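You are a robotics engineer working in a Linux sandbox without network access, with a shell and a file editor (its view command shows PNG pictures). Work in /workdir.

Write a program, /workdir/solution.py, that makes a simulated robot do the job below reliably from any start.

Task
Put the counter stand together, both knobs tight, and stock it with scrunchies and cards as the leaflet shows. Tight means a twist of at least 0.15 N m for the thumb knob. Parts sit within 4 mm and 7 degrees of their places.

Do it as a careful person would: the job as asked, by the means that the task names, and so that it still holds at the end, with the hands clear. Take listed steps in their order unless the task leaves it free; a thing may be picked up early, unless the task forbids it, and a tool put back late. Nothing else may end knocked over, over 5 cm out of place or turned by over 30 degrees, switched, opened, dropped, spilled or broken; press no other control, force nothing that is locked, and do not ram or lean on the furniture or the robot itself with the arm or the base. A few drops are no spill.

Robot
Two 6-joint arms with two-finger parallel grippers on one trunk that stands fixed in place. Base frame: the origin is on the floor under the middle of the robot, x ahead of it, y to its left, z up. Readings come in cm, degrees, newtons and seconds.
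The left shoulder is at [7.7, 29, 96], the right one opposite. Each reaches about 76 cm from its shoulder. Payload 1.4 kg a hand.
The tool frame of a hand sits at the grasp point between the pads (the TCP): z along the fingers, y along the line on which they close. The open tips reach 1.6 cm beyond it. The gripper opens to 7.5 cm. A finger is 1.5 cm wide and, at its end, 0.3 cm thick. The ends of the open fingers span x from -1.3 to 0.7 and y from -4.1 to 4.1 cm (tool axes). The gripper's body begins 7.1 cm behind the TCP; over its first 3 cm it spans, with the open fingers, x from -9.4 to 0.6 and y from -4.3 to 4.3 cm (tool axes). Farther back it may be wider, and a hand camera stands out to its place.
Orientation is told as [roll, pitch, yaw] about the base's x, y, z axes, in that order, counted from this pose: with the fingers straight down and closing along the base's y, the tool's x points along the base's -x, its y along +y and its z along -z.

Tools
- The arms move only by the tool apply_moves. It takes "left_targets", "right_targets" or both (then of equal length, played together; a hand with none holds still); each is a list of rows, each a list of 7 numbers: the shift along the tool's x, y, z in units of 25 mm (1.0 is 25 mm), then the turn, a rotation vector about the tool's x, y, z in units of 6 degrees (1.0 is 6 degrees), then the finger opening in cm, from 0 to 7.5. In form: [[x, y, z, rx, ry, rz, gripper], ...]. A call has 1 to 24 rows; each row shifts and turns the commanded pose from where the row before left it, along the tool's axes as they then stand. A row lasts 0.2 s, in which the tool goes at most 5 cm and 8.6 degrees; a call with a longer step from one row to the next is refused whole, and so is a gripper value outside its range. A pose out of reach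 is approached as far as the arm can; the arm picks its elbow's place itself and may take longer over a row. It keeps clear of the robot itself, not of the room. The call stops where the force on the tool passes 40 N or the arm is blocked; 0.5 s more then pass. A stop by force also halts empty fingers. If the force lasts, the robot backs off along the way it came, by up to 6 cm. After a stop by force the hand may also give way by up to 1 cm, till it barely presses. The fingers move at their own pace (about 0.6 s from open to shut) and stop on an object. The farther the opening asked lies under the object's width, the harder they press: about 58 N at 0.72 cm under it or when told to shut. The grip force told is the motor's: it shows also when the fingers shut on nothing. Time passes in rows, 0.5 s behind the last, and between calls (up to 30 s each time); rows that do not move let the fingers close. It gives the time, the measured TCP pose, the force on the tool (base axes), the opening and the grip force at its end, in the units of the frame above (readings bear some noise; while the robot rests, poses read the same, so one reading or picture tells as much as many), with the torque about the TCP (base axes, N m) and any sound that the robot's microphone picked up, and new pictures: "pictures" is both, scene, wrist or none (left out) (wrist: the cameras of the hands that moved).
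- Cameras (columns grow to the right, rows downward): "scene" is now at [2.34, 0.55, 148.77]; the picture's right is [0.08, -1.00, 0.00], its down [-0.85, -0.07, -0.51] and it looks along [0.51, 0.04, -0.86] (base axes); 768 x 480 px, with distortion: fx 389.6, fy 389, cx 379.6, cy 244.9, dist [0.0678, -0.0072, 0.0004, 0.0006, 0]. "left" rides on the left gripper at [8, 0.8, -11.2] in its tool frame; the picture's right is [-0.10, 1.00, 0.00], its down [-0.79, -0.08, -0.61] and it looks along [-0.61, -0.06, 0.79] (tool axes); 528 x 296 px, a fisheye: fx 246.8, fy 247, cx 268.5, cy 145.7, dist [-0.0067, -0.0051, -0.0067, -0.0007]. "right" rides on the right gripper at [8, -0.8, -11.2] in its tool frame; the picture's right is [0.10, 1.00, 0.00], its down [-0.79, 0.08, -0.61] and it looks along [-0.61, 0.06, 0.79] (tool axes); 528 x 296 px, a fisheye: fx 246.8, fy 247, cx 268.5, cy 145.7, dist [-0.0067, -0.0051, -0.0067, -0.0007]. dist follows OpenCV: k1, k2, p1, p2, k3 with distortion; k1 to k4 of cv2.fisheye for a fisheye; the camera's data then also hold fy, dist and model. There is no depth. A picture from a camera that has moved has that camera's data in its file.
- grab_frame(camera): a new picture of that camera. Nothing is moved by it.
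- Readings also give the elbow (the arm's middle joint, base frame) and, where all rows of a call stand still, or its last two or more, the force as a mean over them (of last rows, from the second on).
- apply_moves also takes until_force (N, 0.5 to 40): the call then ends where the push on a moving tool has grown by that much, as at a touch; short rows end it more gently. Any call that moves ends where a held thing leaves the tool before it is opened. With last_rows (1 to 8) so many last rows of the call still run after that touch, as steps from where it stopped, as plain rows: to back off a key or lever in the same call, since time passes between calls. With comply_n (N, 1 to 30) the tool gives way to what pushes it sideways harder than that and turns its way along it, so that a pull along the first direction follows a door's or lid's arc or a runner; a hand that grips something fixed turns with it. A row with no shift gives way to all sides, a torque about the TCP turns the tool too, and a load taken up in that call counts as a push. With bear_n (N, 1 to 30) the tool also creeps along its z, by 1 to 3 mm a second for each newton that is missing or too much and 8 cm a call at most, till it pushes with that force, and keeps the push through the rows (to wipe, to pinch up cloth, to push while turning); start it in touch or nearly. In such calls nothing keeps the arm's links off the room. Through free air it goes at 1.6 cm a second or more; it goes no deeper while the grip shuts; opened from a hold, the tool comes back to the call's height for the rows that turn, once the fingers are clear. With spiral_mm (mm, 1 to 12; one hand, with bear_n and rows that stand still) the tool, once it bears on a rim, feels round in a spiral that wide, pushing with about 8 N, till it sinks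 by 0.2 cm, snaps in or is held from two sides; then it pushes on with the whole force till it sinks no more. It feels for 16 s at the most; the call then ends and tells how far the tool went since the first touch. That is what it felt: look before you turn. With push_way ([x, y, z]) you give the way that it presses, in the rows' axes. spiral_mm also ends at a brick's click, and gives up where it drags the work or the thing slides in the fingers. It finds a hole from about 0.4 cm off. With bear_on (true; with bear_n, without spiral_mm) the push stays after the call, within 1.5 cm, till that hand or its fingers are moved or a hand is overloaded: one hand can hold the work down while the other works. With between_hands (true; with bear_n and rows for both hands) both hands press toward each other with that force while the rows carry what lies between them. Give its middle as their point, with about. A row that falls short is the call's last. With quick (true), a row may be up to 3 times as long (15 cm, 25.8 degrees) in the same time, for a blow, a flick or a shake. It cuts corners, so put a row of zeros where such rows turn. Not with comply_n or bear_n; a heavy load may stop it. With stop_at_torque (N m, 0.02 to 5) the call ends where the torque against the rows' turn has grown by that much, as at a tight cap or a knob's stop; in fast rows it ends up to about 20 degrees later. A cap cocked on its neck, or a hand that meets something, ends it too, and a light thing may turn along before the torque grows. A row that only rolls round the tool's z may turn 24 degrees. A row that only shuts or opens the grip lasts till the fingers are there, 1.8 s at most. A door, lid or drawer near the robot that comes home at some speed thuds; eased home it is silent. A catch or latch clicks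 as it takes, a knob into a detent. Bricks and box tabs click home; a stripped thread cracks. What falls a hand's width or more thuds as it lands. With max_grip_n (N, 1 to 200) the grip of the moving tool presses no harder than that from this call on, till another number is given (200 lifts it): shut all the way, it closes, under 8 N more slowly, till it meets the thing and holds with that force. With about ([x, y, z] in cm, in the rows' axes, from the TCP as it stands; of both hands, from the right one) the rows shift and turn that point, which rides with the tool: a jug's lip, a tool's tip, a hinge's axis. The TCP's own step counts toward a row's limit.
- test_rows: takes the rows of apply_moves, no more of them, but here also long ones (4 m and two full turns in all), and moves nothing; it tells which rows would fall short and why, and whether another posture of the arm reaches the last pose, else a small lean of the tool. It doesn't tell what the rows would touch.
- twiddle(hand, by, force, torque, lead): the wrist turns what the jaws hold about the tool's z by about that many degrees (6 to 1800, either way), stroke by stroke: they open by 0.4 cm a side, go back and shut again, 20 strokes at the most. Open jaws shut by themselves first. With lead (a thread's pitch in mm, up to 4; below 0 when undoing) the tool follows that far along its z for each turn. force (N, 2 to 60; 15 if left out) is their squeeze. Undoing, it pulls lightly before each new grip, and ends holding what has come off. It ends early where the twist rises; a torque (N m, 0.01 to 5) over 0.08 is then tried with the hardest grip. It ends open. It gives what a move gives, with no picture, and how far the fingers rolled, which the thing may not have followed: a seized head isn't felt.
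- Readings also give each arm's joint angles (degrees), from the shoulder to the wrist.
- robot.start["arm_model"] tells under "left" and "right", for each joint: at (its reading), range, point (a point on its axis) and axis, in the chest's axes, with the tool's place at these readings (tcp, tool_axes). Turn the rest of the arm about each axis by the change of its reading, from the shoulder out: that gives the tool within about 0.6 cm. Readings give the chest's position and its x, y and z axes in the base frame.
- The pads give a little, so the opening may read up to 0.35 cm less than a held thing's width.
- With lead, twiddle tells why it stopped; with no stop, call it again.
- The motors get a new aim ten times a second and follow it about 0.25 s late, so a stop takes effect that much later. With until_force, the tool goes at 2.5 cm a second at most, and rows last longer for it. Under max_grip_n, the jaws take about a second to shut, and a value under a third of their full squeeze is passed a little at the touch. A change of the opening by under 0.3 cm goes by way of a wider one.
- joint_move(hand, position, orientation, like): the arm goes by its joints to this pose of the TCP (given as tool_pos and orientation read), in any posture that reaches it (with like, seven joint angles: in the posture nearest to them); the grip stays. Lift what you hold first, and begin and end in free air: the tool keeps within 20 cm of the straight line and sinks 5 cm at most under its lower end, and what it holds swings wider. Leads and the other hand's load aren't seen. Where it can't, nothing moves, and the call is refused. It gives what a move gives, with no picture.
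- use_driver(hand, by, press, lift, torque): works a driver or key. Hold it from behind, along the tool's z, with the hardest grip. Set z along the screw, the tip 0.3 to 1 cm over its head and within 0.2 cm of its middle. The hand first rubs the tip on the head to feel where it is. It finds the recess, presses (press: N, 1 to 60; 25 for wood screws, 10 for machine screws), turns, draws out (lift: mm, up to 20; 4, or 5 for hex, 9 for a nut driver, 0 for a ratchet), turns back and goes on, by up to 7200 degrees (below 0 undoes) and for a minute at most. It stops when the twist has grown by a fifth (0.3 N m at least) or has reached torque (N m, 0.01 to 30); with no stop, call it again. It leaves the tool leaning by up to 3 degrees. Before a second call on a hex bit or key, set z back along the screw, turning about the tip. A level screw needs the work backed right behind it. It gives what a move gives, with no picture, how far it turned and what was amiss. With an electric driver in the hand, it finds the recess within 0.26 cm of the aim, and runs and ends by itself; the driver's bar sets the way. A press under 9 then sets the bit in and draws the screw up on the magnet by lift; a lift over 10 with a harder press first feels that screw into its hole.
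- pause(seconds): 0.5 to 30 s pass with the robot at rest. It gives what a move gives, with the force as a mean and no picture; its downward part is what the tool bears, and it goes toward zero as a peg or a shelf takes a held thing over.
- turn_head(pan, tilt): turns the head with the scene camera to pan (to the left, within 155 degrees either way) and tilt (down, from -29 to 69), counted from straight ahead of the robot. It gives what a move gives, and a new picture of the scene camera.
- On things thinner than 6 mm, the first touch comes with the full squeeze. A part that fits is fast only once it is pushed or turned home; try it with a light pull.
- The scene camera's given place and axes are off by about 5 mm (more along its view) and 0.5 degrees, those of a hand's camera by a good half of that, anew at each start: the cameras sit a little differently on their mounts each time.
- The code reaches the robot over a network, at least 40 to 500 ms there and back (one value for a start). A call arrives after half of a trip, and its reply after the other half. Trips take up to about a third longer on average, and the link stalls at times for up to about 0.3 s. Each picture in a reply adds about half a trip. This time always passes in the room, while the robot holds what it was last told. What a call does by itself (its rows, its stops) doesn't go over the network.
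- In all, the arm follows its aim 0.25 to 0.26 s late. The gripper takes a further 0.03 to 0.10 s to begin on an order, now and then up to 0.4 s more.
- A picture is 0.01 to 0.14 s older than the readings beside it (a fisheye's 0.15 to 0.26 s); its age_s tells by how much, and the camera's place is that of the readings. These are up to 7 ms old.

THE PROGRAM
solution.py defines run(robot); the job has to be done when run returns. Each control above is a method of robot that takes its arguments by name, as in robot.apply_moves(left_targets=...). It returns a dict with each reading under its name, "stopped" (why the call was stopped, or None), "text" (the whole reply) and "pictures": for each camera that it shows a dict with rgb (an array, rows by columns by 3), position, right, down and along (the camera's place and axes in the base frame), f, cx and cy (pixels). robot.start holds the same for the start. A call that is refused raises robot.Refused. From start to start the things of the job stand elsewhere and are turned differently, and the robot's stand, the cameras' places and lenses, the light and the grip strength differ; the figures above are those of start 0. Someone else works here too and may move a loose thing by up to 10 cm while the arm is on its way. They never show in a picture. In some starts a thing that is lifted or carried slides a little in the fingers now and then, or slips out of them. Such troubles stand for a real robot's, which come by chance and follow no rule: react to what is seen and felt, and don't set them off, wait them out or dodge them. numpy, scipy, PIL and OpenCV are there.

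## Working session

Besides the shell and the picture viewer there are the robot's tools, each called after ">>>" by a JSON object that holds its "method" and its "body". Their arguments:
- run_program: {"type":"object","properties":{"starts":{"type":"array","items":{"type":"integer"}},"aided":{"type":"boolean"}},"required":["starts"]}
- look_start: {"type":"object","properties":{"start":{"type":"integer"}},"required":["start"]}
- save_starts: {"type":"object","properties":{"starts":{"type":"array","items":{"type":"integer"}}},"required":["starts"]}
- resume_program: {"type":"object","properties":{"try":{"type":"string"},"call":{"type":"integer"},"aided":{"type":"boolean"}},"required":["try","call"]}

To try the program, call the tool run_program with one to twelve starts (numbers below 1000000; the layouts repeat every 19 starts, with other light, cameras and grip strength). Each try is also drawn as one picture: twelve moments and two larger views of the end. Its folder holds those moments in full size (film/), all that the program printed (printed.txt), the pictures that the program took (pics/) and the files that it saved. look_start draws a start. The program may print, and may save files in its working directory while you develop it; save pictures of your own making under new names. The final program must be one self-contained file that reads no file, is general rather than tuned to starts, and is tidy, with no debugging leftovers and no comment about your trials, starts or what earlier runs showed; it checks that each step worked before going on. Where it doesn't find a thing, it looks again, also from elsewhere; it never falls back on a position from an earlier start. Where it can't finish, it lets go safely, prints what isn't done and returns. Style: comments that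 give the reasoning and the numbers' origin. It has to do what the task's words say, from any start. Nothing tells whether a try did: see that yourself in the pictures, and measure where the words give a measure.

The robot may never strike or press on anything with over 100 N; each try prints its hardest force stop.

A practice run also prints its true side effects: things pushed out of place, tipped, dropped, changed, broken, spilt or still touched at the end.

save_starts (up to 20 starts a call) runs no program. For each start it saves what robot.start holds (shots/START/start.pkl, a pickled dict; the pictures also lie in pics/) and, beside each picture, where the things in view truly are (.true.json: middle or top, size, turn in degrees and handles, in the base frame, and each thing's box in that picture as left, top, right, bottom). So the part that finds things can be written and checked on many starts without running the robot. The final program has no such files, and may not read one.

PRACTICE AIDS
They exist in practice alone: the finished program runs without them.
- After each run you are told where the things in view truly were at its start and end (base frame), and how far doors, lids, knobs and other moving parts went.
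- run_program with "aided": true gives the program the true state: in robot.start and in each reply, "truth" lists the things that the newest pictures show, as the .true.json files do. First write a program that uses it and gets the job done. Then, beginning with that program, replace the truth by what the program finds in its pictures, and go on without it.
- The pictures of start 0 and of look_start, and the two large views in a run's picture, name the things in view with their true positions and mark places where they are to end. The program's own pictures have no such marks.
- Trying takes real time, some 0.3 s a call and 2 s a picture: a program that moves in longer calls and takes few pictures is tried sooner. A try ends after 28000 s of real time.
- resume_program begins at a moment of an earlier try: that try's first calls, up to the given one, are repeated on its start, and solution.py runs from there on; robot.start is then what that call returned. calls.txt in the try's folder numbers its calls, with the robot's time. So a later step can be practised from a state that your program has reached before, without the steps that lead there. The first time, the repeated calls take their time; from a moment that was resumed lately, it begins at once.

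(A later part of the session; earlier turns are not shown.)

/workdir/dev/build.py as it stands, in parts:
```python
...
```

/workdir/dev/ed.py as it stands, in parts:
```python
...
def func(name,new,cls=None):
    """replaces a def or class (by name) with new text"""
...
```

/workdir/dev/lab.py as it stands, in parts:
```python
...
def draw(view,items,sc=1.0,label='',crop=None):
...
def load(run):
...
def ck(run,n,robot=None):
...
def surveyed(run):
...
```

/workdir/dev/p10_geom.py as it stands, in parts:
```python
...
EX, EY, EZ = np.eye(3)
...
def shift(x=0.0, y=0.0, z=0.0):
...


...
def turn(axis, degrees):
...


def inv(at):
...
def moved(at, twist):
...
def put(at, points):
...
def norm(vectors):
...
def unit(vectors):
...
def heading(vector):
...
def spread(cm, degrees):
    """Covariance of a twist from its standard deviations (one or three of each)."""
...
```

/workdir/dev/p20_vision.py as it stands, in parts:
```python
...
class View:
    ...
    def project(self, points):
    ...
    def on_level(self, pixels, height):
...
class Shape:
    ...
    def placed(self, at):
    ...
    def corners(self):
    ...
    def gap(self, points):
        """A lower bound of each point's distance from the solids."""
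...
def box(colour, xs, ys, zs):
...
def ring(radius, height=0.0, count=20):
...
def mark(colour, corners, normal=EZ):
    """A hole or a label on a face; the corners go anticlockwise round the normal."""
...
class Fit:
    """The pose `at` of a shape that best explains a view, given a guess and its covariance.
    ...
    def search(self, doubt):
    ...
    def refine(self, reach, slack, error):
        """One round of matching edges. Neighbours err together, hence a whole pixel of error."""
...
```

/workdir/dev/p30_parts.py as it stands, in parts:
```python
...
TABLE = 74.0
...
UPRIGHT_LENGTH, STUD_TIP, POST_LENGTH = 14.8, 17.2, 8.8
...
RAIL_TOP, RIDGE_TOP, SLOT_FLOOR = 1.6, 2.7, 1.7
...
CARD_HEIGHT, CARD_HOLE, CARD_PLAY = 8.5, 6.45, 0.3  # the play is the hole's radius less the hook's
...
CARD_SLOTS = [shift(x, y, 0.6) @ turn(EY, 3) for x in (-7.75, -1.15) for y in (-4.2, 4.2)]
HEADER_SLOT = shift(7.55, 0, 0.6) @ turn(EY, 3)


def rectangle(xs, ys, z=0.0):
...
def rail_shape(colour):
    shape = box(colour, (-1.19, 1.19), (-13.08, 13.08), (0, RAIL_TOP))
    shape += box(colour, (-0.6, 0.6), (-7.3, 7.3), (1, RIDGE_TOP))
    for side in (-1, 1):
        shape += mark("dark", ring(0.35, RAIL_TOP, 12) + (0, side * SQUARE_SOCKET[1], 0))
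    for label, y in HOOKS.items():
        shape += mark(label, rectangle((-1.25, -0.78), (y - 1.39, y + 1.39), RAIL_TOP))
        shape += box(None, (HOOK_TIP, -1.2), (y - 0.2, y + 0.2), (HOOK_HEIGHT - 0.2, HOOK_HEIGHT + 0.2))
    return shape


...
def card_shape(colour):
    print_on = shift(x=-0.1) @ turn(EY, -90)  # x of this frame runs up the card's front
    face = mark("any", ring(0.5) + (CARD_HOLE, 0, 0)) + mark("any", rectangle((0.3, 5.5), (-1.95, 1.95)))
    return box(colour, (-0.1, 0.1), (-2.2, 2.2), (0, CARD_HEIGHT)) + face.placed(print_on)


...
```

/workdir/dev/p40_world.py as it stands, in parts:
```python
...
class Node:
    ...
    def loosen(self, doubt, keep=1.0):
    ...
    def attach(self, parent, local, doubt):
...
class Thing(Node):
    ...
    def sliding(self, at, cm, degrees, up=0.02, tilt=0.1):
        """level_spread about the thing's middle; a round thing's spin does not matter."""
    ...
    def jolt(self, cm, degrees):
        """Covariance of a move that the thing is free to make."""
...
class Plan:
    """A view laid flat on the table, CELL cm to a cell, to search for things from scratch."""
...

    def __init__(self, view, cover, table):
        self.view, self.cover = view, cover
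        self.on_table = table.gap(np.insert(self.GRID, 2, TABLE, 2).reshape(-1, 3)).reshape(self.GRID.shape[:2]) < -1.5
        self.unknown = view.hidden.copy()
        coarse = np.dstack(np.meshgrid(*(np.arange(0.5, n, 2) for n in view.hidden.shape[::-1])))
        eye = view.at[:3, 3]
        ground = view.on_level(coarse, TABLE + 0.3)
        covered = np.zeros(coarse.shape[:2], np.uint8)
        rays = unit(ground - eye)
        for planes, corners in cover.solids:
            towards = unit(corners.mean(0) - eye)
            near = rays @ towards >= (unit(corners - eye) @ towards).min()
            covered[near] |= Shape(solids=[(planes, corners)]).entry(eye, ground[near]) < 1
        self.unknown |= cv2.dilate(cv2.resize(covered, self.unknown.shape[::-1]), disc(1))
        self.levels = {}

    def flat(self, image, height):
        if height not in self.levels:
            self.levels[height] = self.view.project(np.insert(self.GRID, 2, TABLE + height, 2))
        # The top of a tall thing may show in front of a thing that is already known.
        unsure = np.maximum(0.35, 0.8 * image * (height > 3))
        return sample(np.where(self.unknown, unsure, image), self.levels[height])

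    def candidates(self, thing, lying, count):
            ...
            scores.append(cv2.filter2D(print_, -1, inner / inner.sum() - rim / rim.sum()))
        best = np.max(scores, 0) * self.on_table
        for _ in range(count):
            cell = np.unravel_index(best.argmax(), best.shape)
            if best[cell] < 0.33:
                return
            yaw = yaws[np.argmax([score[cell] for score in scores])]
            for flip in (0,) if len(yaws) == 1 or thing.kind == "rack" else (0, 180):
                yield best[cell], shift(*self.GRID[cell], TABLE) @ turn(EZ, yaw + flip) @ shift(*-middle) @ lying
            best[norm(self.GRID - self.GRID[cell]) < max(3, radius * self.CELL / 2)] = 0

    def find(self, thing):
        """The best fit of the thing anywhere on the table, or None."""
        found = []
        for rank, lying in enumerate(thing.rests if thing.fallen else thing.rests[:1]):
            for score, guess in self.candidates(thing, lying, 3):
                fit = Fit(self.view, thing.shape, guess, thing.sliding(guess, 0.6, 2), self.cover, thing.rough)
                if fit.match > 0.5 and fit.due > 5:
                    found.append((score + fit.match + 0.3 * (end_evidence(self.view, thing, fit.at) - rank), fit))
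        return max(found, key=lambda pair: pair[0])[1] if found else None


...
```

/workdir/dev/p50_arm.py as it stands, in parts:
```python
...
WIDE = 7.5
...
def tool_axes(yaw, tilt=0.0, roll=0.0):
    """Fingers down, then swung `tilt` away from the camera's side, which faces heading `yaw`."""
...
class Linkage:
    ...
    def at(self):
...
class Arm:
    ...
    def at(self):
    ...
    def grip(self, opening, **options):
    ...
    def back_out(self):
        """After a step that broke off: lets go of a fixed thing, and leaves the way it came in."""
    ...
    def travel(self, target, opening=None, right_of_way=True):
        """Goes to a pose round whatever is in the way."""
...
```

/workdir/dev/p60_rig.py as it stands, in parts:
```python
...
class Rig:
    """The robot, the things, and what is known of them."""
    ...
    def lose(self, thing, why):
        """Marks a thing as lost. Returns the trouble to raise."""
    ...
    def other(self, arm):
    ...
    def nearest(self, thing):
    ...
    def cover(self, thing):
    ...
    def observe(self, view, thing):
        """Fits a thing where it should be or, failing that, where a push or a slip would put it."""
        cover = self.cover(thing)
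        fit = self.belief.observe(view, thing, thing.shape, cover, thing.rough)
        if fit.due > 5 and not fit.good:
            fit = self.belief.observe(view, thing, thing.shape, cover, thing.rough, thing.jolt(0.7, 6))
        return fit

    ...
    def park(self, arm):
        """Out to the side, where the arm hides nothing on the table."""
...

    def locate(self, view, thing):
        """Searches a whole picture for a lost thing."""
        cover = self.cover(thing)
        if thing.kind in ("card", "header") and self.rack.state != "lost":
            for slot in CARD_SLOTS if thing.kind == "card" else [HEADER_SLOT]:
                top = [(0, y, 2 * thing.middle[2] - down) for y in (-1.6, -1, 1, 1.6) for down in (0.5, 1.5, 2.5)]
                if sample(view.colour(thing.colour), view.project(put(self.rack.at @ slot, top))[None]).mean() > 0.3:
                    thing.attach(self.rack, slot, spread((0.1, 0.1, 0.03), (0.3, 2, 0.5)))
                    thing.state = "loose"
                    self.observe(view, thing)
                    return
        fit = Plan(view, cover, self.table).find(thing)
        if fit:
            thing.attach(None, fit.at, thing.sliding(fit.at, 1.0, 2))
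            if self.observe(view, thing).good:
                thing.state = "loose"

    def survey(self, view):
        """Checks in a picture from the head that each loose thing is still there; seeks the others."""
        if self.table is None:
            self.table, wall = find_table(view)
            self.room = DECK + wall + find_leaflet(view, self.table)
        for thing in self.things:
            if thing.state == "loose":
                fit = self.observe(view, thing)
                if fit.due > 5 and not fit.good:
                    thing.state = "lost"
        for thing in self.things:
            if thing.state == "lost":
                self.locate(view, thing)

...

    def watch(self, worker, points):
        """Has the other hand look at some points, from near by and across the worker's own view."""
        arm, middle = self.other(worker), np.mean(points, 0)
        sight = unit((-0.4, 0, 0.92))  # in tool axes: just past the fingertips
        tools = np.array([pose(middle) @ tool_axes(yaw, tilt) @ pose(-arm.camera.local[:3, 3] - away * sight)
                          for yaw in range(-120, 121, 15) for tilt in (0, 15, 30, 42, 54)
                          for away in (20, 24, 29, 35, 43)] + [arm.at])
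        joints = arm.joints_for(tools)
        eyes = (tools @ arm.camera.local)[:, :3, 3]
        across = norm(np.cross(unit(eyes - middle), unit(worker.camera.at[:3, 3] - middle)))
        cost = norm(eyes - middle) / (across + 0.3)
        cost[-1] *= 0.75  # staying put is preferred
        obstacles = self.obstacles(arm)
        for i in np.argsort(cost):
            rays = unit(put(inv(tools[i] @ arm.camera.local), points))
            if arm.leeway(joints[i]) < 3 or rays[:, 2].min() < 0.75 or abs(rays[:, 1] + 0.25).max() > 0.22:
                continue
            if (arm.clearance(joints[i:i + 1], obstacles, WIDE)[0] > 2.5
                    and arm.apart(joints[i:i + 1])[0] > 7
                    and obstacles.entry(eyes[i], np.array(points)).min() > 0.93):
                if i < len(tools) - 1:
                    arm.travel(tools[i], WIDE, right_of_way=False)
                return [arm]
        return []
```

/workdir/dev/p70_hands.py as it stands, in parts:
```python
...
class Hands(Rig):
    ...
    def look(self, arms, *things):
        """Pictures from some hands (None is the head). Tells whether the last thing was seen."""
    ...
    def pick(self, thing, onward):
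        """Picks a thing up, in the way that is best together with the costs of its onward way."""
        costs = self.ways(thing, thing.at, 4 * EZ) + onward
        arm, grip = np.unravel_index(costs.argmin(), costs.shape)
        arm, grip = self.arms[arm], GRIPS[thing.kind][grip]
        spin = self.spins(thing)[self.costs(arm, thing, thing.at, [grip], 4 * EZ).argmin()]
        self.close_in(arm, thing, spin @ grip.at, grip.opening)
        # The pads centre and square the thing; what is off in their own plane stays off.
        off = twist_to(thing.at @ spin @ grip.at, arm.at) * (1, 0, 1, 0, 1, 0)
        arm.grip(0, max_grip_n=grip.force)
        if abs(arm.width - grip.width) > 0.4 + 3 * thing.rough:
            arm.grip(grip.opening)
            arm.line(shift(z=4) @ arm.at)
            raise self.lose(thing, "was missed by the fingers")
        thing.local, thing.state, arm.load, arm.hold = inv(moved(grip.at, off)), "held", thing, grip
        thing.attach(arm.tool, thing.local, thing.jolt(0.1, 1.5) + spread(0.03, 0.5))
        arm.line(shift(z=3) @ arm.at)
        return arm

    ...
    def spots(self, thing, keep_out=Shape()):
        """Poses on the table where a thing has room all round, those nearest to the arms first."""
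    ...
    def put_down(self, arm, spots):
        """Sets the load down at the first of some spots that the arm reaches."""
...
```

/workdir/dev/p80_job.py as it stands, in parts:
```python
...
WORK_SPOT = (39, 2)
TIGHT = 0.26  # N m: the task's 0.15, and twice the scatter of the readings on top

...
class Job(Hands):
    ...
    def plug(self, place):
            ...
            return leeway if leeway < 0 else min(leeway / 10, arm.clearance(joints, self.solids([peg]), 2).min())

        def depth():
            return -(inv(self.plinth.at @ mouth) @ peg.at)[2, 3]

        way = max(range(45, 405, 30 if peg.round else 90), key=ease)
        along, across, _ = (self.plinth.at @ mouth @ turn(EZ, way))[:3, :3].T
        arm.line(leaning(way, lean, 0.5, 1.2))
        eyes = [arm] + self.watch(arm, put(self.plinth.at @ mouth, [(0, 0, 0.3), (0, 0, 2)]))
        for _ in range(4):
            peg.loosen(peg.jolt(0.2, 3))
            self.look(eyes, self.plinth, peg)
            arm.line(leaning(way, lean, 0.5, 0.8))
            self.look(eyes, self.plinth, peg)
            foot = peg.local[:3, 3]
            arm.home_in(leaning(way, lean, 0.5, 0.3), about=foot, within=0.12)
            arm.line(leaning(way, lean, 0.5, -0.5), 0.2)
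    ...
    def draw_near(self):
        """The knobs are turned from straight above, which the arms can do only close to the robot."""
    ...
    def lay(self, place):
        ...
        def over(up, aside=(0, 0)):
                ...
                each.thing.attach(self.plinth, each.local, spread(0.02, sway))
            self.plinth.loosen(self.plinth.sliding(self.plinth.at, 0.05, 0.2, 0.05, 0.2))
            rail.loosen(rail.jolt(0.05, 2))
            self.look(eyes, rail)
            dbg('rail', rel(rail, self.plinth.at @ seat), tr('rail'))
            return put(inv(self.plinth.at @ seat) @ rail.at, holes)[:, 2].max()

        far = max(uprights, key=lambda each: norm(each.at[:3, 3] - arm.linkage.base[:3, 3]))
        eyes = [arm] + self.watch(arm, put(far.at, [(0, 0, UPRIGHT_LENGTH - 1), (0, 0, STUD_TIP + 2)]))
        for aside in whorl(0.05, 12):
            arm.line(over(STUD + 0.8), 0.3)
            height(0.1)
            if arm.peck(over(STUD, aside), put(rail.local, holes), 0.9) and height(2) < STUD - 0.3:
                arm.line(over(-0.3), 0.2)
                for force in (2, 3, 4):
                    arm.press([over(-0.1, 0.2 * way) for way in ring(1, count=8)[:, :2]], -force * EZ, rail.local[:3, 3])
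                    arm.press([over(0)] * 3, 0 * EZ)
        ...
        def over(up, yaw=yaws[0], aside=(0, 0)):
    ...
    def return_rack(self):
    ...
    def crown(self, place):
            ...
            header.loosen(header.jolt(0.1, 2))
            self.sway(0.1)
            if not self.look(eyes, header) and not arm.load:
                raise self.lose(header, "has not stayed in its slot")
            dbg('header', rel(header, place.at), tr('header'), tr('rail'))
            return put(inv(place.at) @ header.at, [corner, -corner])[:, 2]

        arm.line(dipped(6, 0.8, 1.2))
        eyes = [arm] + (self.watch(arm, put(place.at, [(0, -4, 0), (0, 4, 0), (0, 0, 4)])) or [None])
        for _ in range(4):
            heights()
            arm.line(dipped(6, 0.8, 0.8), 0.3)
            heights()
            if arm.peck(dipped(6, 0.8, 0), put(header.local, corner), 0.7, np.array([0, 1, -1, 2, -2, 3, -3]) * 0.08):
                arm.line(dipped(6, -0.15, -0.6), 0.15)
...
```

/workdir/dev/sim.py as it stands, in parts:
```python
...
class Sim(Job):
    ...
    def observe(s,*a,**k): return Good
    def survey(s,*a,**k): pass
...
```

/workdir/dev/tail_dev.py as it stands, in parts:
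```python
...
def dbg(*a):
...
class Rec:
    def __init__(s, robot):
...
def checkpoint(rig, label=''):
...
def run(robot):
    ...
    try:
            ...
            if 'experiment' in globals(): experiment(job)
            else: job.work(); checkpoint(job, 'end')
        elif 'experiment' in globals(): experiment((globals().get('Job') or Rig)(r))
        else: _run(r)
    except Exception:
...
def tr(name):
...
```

View /tmp/s.png

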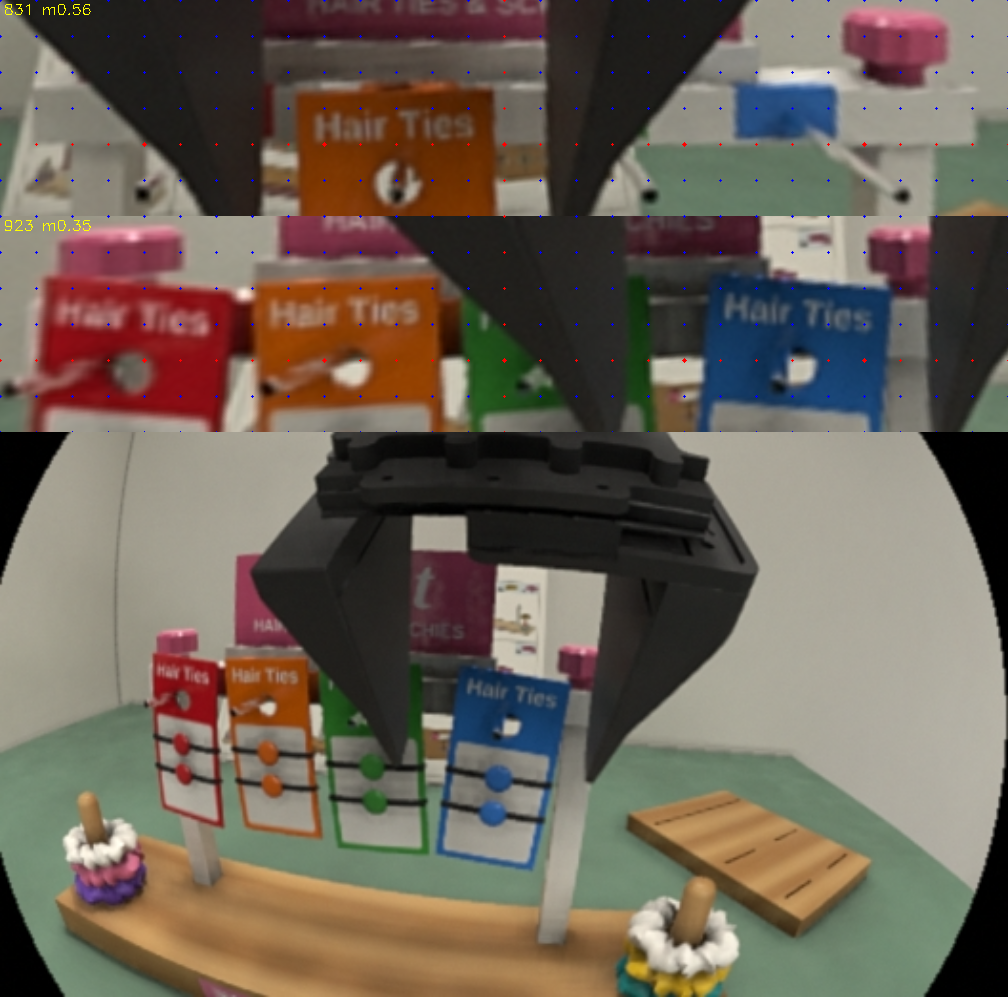

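```bash
cd /workdir/dev && ./E <<'E'
sub('''        shape += mark(label, rectangle((-1.25, -0.78), (y - 1.39, y + 1.39), RAIL_TOP))
''','''        shape += mark(label, rectangle((-1.25, -0.78), (y - 1.39, y + 1.39), RAIL_TOP))
        shape += mark(label, rectangle((0.2, RAIL_TOP), (y - 1.39, y + 1.39), 1.25)).placed(FRONT)
''')
sub('''    print_on = shift(x=-0.1) @ turn(EY, -90)  # x of this frame runs up the card's front
    face = mark("any", ring(0.5) + (CARD_HOLE, 0, 0)) + mark("any", rectangle((0.3, 5.5), (-1.95, 1.95)))
    return box(colour, (-0.1, 0.1), (-2.2, 2.2), (0, CARD_HEIGHT)) + face.placed(print_on)
''','''    face = mark("any", ring(0.5, 0.1) + (CARD_HOLE, 0, 0)) + mark("any", rectangle((0.3, 5.5), (-1.95, 1.95), 0.1))
    return box(colour, (-0.1, 0.1), (-2.2, 2.2), (0, CARD_HEIGHT)) + face.placed(FRONT)
''')
sub('''HEADER_SLOT = shift(7.55, 0, 0.6) @ turn(EY, 3)
''','''HEADER_SLOT = shift(7.55, 0, 0.6) @ turn(EY, 3)
FRONT = turn(EY, -90)  # stands a flat drawing up on a part's front, its x upward
''')
sub('''            fit = self.belief.observe(view, thing, thing.shape, cover, thing.rough, thing.jolt(0.7, 6))
''','''            jolt = thing.jolt(0.4, 2) if thing.state == "home" else thing.jolt(0.7, 6)
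            fit = self.belief.observe(view, thing, thing.shape, cover, thing.rough, jolt)
''')
# levels for fallen things
sub('''    def __init__(self, view, cover, table):
        self.view, self.cover = view, cover
        self.on_table = table.gap(np.insert(self.GRID, 2, TABLE, 2).reshape(-1, 3)).reshape(self.GRID.shape[:2]) < -1.5
''','''    def __init__(self, view, cover, table, level=TABLE):
        self.view, self.cover, self.level = view, cover, level
        self.on_table = table.gap(np.insert(self.GRID, 2, level, 2).reshape(-1, 3)).reshape(self.GRID.shape[:2]) < -1.5
''')
sub("view.on_level(coarse, TABLE + 0.3)","view.on_level(coarse, level + 0.3)")
sub("np.insert(self.GRID, 2, TABLE + height, 2)","np.insert(self.GRID, 2, self.level + height, 2)")
sub("shift(*self.GRID[cell], TABLE) @","shift(*self.GRID[cell], self.level) @")
sub('''                fit = Fit(self.view, thing.shape, guess, thing.sliding(guess, 0.6, 2), self.cover, thing.rough)
''','''                doubt = thing.sliding(guess, 0.6, 2, tilt=6 if thing.fallen else 0.1)
                fit = Fit(self.view, thing.shape, guess, doubt, self.cover, thing.rough)
''')
sub('''        fit = Plan(view, cover, self.table).find(thing)
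        if fit:
''','''        fit = Plan(view, cover, self.table).find(thing)
        for base in (self.plinth, self.rack) if thing.fallen else ():  # it may have landed on them
            x, y, top = base.shape.corners().max(0) + (3, 3, 0)
            fit = fit or Plan(view, cover, box(None, (-x, x), (-y, y), (-9, 9)).placed(base.at), TABLE + top).find(thing)
        if fit:
''')
sub('''    def watch(self, worker, points):
        """Has the other hand look at some points, from near by and across the worker's own view."""
        arm, middle = self.other(worker), np.mean(points, 0)
''','''    def watch(self, arm, points, camera):
        """Has a hand look at some points, from near by and across another camera's view. Returns it, if it can."""
        middle = np.mean(points, 0)
''')
sub("unit(worker.camera.at[:3, 3] - middle)","unit(camera.at[:3, 3] - middle)")
sub("eyes = [arm] + self.watch(arm, put(self.plinth.at @ mouth, [(0, 0, 0.3), (0, 0, 2)]))","eyes = [arm] + self.watch(self.other(arm), put(self.plinth.at @ mouth, [(0, 0, 0.3), (0, 0, 2)]), arm.camera)")
sub("eyes = [arm] + self.watch(arm, put(far.at, [(0, 0, UPRIGHT_LENGTH - 1), (0, 0, STUD_TIP + 2)]))","stud = put(far.at, [(0, 0, UPRIGHT_LENGTH - 1), (0, 0, STUD_TIP + 2)])\n        eyes = [arm] + self.watch(self.other(arm), stud, arm.camera)")
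sub("eyes = [arm] + (self.watch(arm, put(place.at, [(0, -4, 0), (0, 4, 0), (0, 0, 4)])) or [None])","slot = put(place.at, [(0, -4, 0), (0, 4, 0), (0, 0, 4)])\n        eyes = [arm] + (self.watch(self.other(arm), slot, arm.camera) or [None])")
func('recover','''
    def locate(self, view, thing):
        """A part that was lost on its way may have dropped into its place."""
        for place in self.places:
            if place.thing is thing:
                thing.attach(place.base, place.seat, spread((1.0 if thing.kind == "card" else 0.15, 0.15, 0.15), 2))
                if self.belief.observe(view, thing, thing.shape, self.cover(thing), thing.rough).good:
                    thing.state, thing.fallen = "home", False
                    return
        super().locate(view, thing)

    def recover(self):
        """Clears the view and finds every part again, looking from elsewhere for those that are lost."""
        dropped = [thing for thing in self.things if thing.state == "lost" and thing.fallen]
        for arm in self.arms:
            arm.back_out()
        for arm in self.arms:
            self.park(arm)
        self.survey(self.view())
        for arm, x, y in itertools.product(self.arms, (40, 52), (12, 35)):
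            if not arm.load and any(thing.state == "lost" for thing in self.things):
                arm.travel(shift(x - 10, y * arm.sign, 104) @ tool_axes((y - 35) * arm.sign, x - 10), WIDE)
                self.survey(self.view(arm))
        for thing in dropped:
            if thing.state == "loose":  # it may lean on something, which only two views can tell
                eyes = self.watch(self.nearest(thing), [thing.centre], self.head)
                thing.loosen(thing.sliding(thing.at, 1, 3, 1, 8))
                self.look(eyes + [None], thing)
                dbg('fallen', thing, thing.centre, thing.at[2, :3], tr(thing.kind))
''')
func('work','''
    def inspect(self):
        """A last look at the whole stand, for a part that has left its place and lies elsewhere."""
        self.recover()
        view = self.view()
        for thing in self.things:
            if thing.state == "home":
                fit = self.observe(view, thing)
                dbg('inspect', thing, fit.match, fit.due, fit.good)
                if fit.due > 5 and not fit.good and Plan(view, self.cover(None), self.table).find(thing):
                    raise self.lose(thing, "has left its place")

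    def advance(self, place):
        if place.kind in ("scrunchie", "rail"):
            self.draw_near()
        if place.kind == "card":
            self.return_rack()
        {"post": self.plug, "upright": self.plug, "scrunchie": self.thread, "rail": self.lay,
         "knob": self.screw, "header": self.crown, "card": self.hang}[place.kind](place)

    def work(self):
        """Fills the places in order. After a setback it looks round and starts that step over."""
        setbacks, upset = [], any(thing.state == "lost" for thing in self.things)
        while True:
            place = next((place for place in self.places if not place.done), None)
            if setbacks.count(place) == PATIENCE:
                return
            try:
                if upset:
                    upset = False
                    self.recover()
                elif place:
                    checkpoint(self, place.name)
                    self.advance(place)
                else:
                    return self.inspect()
            except (Trouble, self.robot.Refused) as trouble:
                dbg('TROUBLE', trouble)
                setbacks.append(place)
                upset = True

    def leave(self):
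        """Sets down what the hands still hold, takes them away, and tells what is left to do."""
        for arm in self.arms:
            try:
                arm.back_out()
                if arm.load:
                    self.put_down(arm, self.spots(arm.load))
                self.park(arm)
            except (Trouble, self.robot.Refused) as trouble:
                print(f"The {arm.side} hand is not clear: {trouble}.")
        undone = [place.name for place in self.places if not place.done]
        print(f"Not done: {', '.join(undone)}." if undone else "The stand is built and stocked.")
''')
sub('''    job.work()
    checkpoint(job, 'end')''','''    job.work()
    checkpoint(job, 'end')
    job.leave()''')
sub('''TIGHT = 0.26''','''PATIENCE = 5  # setbacks at one step before it is given up
TIGHT = 0.26''')
sub('''        thing.local, thing.state, arm.load, arm.hold = inv(moved(grip.at, off)), "held", thing, grip
''','''        thing.local, thing.state, thing.fallen = inv(moved(grip.at, off)), "held", False
        arm.load, arm.hold = thing, grip
''')
E
sed -i "s/else: job.work(); checkpoint(job, 'end')/else: job.work(); checkpoint(job, 'end'); job.leave()/" tail_dev.py
cat sim.py s1.py t_survey.py; ./build.py dev; OMP_NUM_THREADS=1 timeout 500 python3 t_survey.py '023_*' 2>&1 | tail -12 | cut -c1-200
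```

```text
"""planning-only simulation: perfect arms, things are where believed"""
exec(open('/workdir/dev/lab.py').read())
import os,traceback
V=os.environ.get('V')
def dbg(*a):
    if V: print('   ',*a)
tr=hook=lambda *a:[]; rel=lambda *a:0; checkpoint=lambda *a:0
class Good: good=True; due=50; match=1
class Sim(Job):
    calls=0
    def call(s,name,**k):
        s.calls+=1
        for a in s.arms:
            if a.side+'_targets' in k:
                a.linkage.read=a.goal.copy(); a.reading=a.linkage.frames(a.goal)[-1]
                a.width=a.opening if a.opening>0 else (a.hold.width if a.load else getattr(a,'want',0))
        return {'stopped':None,'text':''}
    def close_in(s,arm,thing,at,opening,*a):
        g=min(GRIPS[thing.kind],key=lambda g:abs(g.opening-opening)); arm.want=g.width; s.picks.append(thing.kind[:2]+arm.side[0].upper()); return Job.close_in(s,arm,thing,at,opening,*a)
    def view(s,arm=None): return None
    def observe(s,*a,**k): return Good
    def survey(s,*a,**k): pass
def world(st):
    W=pickle.load(open('/workdir/dev/layouts.pkl','rb'))[st]; f=Fake(); f.start=pickle.load(open(f'/workdir/shots/{st}/start.pkl','rb')); r=Sim(f); r.picks=[]
    r.table,r.room=Shape(solids=W['table']),Shape(solids=W['room'])
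    for t,at in zip(r.things,W['things']):
        p=r.rack if t.kind in('card','header') else None
        t.attach(p,inv(p.at)@at if p else at,spread(.1,1)); t.state='loose'
    for a in r.arms: r.park(a)
    return r
def save_layouts(runs):
    fn='/workdir/dev/layouts.pkl'; W=pickle.load(open(fn,'rb')) if os.path.exists(fn) else {}
    for run in runs:
        r,v=surveyed(run); lost=[str(t) for t in r.things if t.state=='lost']
        if lost: print(run,lost)
        else: W[int(run.split('start')[1])%19]=dict(table=r.table.solids,room=r.room.solids,things=[t.at for t in r.things])
    pickle.dump(W,open(fn,'wb'))
def each(f):
    from multiprocessing import Pool
    sts=[int(a) for a in sys.argv[1:]] or sorted(pickle.load(open('/workdir/dev/layouts.pkl','rb')))
    with Pool(2) as p:
        for st,o in zip(sts,p.imap(f,sts)): print(st,o)
from sim import *
Arm.twist=lambda s:0.5
def f(st):
    r=world(st); t=time.time(); out=[]
    try:
        for p in r.places[:4]: r.plug(p)
        r.picks=[]; r.draw_near(); r.picks.append('|'); out.append([t.at[:2,3].round().astype(int).tolist() for t in r.all('knob')])
        for p in r.places[4:10]: r.thread(p)
        r.picks.append('|')
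        r.lay(r.places[10])
        r.robot=None; pickle.dump(r,open(f'/tmp/w{st}.pkl','wb')); r.robot=Fake()
        for p in r.places[11:13]: r.screw(p)
        r.picks.append('|'); r.crown(r.places[13]); r.return_rack(); r.picks.append('|')
        for p in r.places[14:]: r.hang(p)
    except Trouble as e: out.append(f'{e}'+(traceback.format_exc() if V else ''))
    return round(time.time()-t),' '.join(f'{k}{n if (n:=len(list(g)))>1 else ""}' for k,g in itertools.groupby(r.picks)),out
if __name__=='__main__': each(f)
exec(open('/workdir/dev/lab.py').read())
from multiprocessing import Pool
def one(run):
    it=pics(run); f=Fake(); f.start=next(it)[3]; r=Rig(f); t0=time.time()
    for n,name,k,o in it:
        for a in r.arms: a.note(o)
        if name=='turn_head': break
    f.turn_head=lambda **k:o
    v=r.turn_head(0,0); r.survey(v)
    print(run,round(time.time()-t0,1),[str(t) for t in r.things if t.state=='lost'],' '.join(f"{t.kind[:2]}{r.observe(v,t).match*10:.0f}{'L'*int(t.kind in('post','knob') and t.at[2,2]<.5)}" for t in r.things if t.state!='lost'))
    return draw(v,[(t.shape,t.at,(255,0,0)) for t in r.things if t.state!='lost'],1.0,run,crop=((384,215),520,280))
if __name__=='__main__':
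    runs=[d.split('/')[-1] for p in sys.argv[1:] for d in sorted(glob.glob('/workdir/runs/'+p))]
    with Pool(2) as p: sheet(p.map(one,runs),3,'/tmp/s.png')
2349 lines
023_start0 4.6 ['red card'] pl10 ra6 he9 ca7 ca7 ca7 ra8 up10 up8 sc10 sc10 sc10 sc10 sc10 sc10 kn8 kn7 po9 po8
023_start16 4.1 [] pl9 ra9 he10 ca7 ca8 ca8 ca7 ra8 up10 up10 sc10 sc10 sc10 sc10 sc10 sc10 kn9 kn7 po9 po9
023_start7 3.5 [] pl9 ra10 he10 ca8 ca8 ca8 ca7 ra8 up10 up10 sc10 sc10 sc10 sc10 sc10 sc10 kn9 kn8 po9 po10
023_start1 4.4 [] pl9 ra7 he9 ca6 ca7 ca5 ca5 ra8 up10 up10 sc10 sc10 sc10 sc10 sc10 sc10 kn8 kn8 po10 po10
023_start10 4.1 [] pl10 ra9 he9 ca7 ca8 ca8 ca7 ra8 up10 up10 sc10 sc10 sc10 sc10 sc10 sc10 kn10 kn7 po10 po9
023_start17 3.7 [] pl9 ra7 he9 ca7 ca5 ca6 ca6 ra7 up10 up10 sc10 sc10 sc10 sc10 sc10 sc10 kn9 kn8 po9 po8
```

```bash
cd /workdir/dev && cat > a_.py <<'E'
from lab import *
r,v=surveyed('023_start0')
c=v.project(r.rack.centre)
cv2.imwrite('/tmp/s.png',draw(v,[(t.shape,t.at,(255,0,0)) for t in r.things if t.state!='lost'],3,'',crop=(c,220,150)))
print(r.rack.at[:2,3],heading(r.rack.at[:,0]))
k=ck('023_start0',368); print(k.rack.at[:2,3],heading(k.rack.at[:,0]),[t.state for t in k.things[:7]])
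E
python3 a_.py
```

```text
[ 55.35 -37.8 ] -0.029329212545908718
[ 54.51 -41.4 ] -2.9526683244241236 ['loose', 'loose', 'loose', 'loose', 'loose', 'loose', 'loose']
```

View /tmp/s.png

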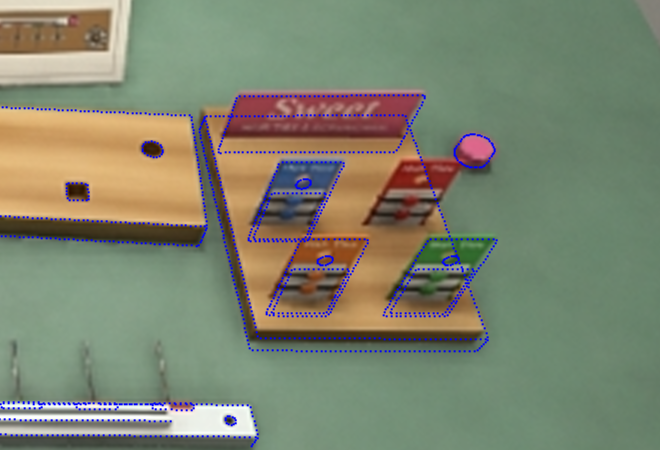

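```bash
cd /workdir/dev && cat > a_.py <<'E'
from lab import *
import lab
_o=Rig.observe
def o(s,v,t):
    f=_o(s,v,t)
    if t.kind in('rack','card','header','plinth'): print(t,round(f.match,2),round(f.due),round(f.surprise),f.good,s.rack.at[:3,3],round(heading(s.rack.at[:,0]),1))
    return f
Rig.observe=o
_c=Plan.candidates
def c(s,t,l,n):
    for sc,g in _c(s,t,l,n):
        if t.kind=='rack':
            f=Fit(s.view,t.shape,g,t.sliding(g,.6,2),s.cover); f2=Fit(s.view,t.shape,g,t.sliding(g,1.2,4),s.cover)
            print('cand',sc,g[:2,3],heading(g[:,0]),f.at[:2,3],f.match,f2.at[:2,3],heading(f2.at[:,0]),f2.match)
        yield sc,g
Plan.candidates=c
r,v=surveyed('023_start0')
L=load('023_start0')[0]
T=[(e[0],[(t['centre'],t['yaw']) for t in e[3]['truth'] if 'rack' in t['name'] or 'header' in t['name']]) for e in L if isinstance(e[3],dict) and e[3].get('truth')]
last=None
for n,t in T:
    if t and t[0]!=last: print(n,t); last=t[0]
E
python3 a_.py | head -30
```

```text
wood plinth 1.0 236 0 True [0. 0. 0.] 0.0
cand 0.5450593 [ 56. -38.] 0.0 [ 55.71 -38.06] 0.7585433061479667 [ 55.71 -38.06] 0.014730857231504078 0.7585420840685613
wood rack 0.53 142 1 True [ 54.97 -37.96  74.  ] 0.1
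pink header 0.9 33 8 True [ 54.99 -37.85  74.  ] 0.2
orange card 0.71 40 4 True [ 55.1 -37.8  74. ] 0.1
green card 0.77 45 3 True [ 55.16 -37.77  74.  ] 0.1
blue card 0.7 41 3 True [ 55.21 -37.77  74.  ] 0.0
0 [([63.6, -38.5, 77.6], -90.0)]
```

```bash
cd /workdir/dev && cat > a_.py <<'E'
from lab import *
for run in ('023_start0','023_start1','023_start17'):
  obs=load(run)[1]; last=None
  for b in obs:
    if 'rack' in b['name'] and b['good']:
        p=np.r_[b['at'][:2,3],heading(b['at'][:,0])/5]
        if last is None or norm(p-last)>.4: print(run,b['n'],b['cam'],p*(1,1,5),round(b['match'],2),round(b['due']),round(b['surprise'])); last=p
E
python3 a_.py
```

```text
023_start0 5 scene [ 54.97 -37.96   0.06] 0.53 142 1
023_start0 7 left [ 55.86 -38.04  -0.13] 0.96 85 7
023_start0 9 left [ 56.35 -38.37   0.06] 0.99 45 0
023_start0 11 left [ 56.71 -38.59  -0.03] 0.83 44 3
023_start0 16 right [ 56.48 -38.92  -0.66] 0.94 144 1
023_start0 22 right [ 55.48 -39.61  -1.33] 0.82 34 4
023_start0 37 left [ 55.23 -39.95  -1.36] 0.96 80 1
023_start0 90 right [ 55.04 -40.61  -2.18] 0.98 45 2
023_start0 144 right [ 54.72 -41.05  -2.6 ] 0.67 81 8
023_start0 348 left [ 54.51 -41.4   -2.95] 1.0 48 0
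023_start1 5 scene [ 56.07 -31.33 -27.3 ] 0.6 119 2
023_start1 13 left [ 56.19 -31.81 -26.9 ] 0.92 68 1
023_start1 16 right [ 56.59 -31.73 -26.75] 0.96 130 3
023_start1 24 scene [ 57.39 -31.32 -26.22] 1.0 85 10
023_start17 5 scene [ 56.04 -19.12  -1.9 ] 0.59 129 1
023_start17 9 left [ 56.38 -18.79  -2.  ] 0.97 74 1
023_start17 112 left [ 56.69 -19.07  -1.68] 0.98 56 0
```

```bash
cd /workdir/dev && ./E <<'E'
sub('''        self.search(doubt)
        for reach, slack in ((4, 1.5), (3, 0.8), (2.5, 0.5)):
            self.refine(reach + round(rough), slack + rough, 1 + rough)
''','''        self.search(doubt)
        results = []
        for self.at in (self.at, guess):  # the search may settle on a neighbouring edge
            searched = self.at is not guess
            for reach, slack in ((4, 1.5), (3, 0.8), (2.5, 0.5)):
                self.refine(reach + round(rough), slack + rough, 1 + rough)
            results.append((self.match, self.due, self.at, self.doubt))
            if self.match > 0.75 or not searched:
                break
        self.match, self.due, self.at, self.doubt = max(results, key=lambda result: result[0])
''')
E
OMP_NUM_THREADS=1 timeout 500 python3 t_survey.py '023_*' '033_*' 2>&1 | tail -12 | cut -c1-200; ./build.py dev
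```

```text
023_start0 3.5 [] pl10 ra10 he9 ca7 ca8 ca7 ca7 ra8 up10 up8 sc10 sc10 sc10 sc10 sc10 sc10 kn8 kn6 po10 po9
023_start1 3.5 [] pl9 ra10 he10 ca8 ca7 ca7 ca8 ra8 up10 up10 sc10 sc10 sc10 sc10 sc10 sc10 kn7 kn8 po10 po10
033_start12 3.5 [] pl9 ra8 he9 ca6 ca8 ca7 ca7 ra8 up10 up10 sc10 sc10 sc10 sc10 sc10 sc10 kn10 kn8 po10 po10
033_start16 3.4 [] pl9 ra9 he10 ca8 ca8 ca8 ca8 ra8 up10 up10 sc10 sc10 sc10 sc10 sc10 sc10 kn9 kn8 po10 po9
023_start10 3.3 [] pl10 ra9 he9 ca7 ca8 ca8 ca7 ra8 up10 up10 sc10 sc10 sc10 sc10 sc10 sc10 kn10 kn7 po10 po9
023_start16 3.5 [] pl9 ra9 he10 ca8 ca8 ca8 ca8 ra8 up10 up10 sc10 sc10 sc10 sc10 sc10 sc10 kn8 kn9 po9 po10
023_start17 3.5 [] pl9 ra10 he10 ca7 ca8 ca8 ca7 ra7 up10 up10 sc10 sc10 sc10 sc10 sc10 sc10 kn10 kn10 po10 po8
023_start7 3.6 [] pl9 ra10 he10 ca8 ca8 ca8 ca7 ra8 up10 up10 sc10 sc10 sc10 sc10 sc10 sc10 kn9 kn8 po9 po10
033_start2 3.3 [] pl9 ra9 he9 ca7 ca8 ca7 ca7 ra8 up10 up10 sc10 sc10 sc10 sc10 sc10 sc10 kn7 kn6 po10 po9
033_start8 4.3 [] pl9 ra8 he9 ca7 ca8 ca8 ca7 ra8 up10 up10 sc10 sc10 sc10 sc10 sc10 sc10 kn9 kn8 po10 po9
2356 lines
```

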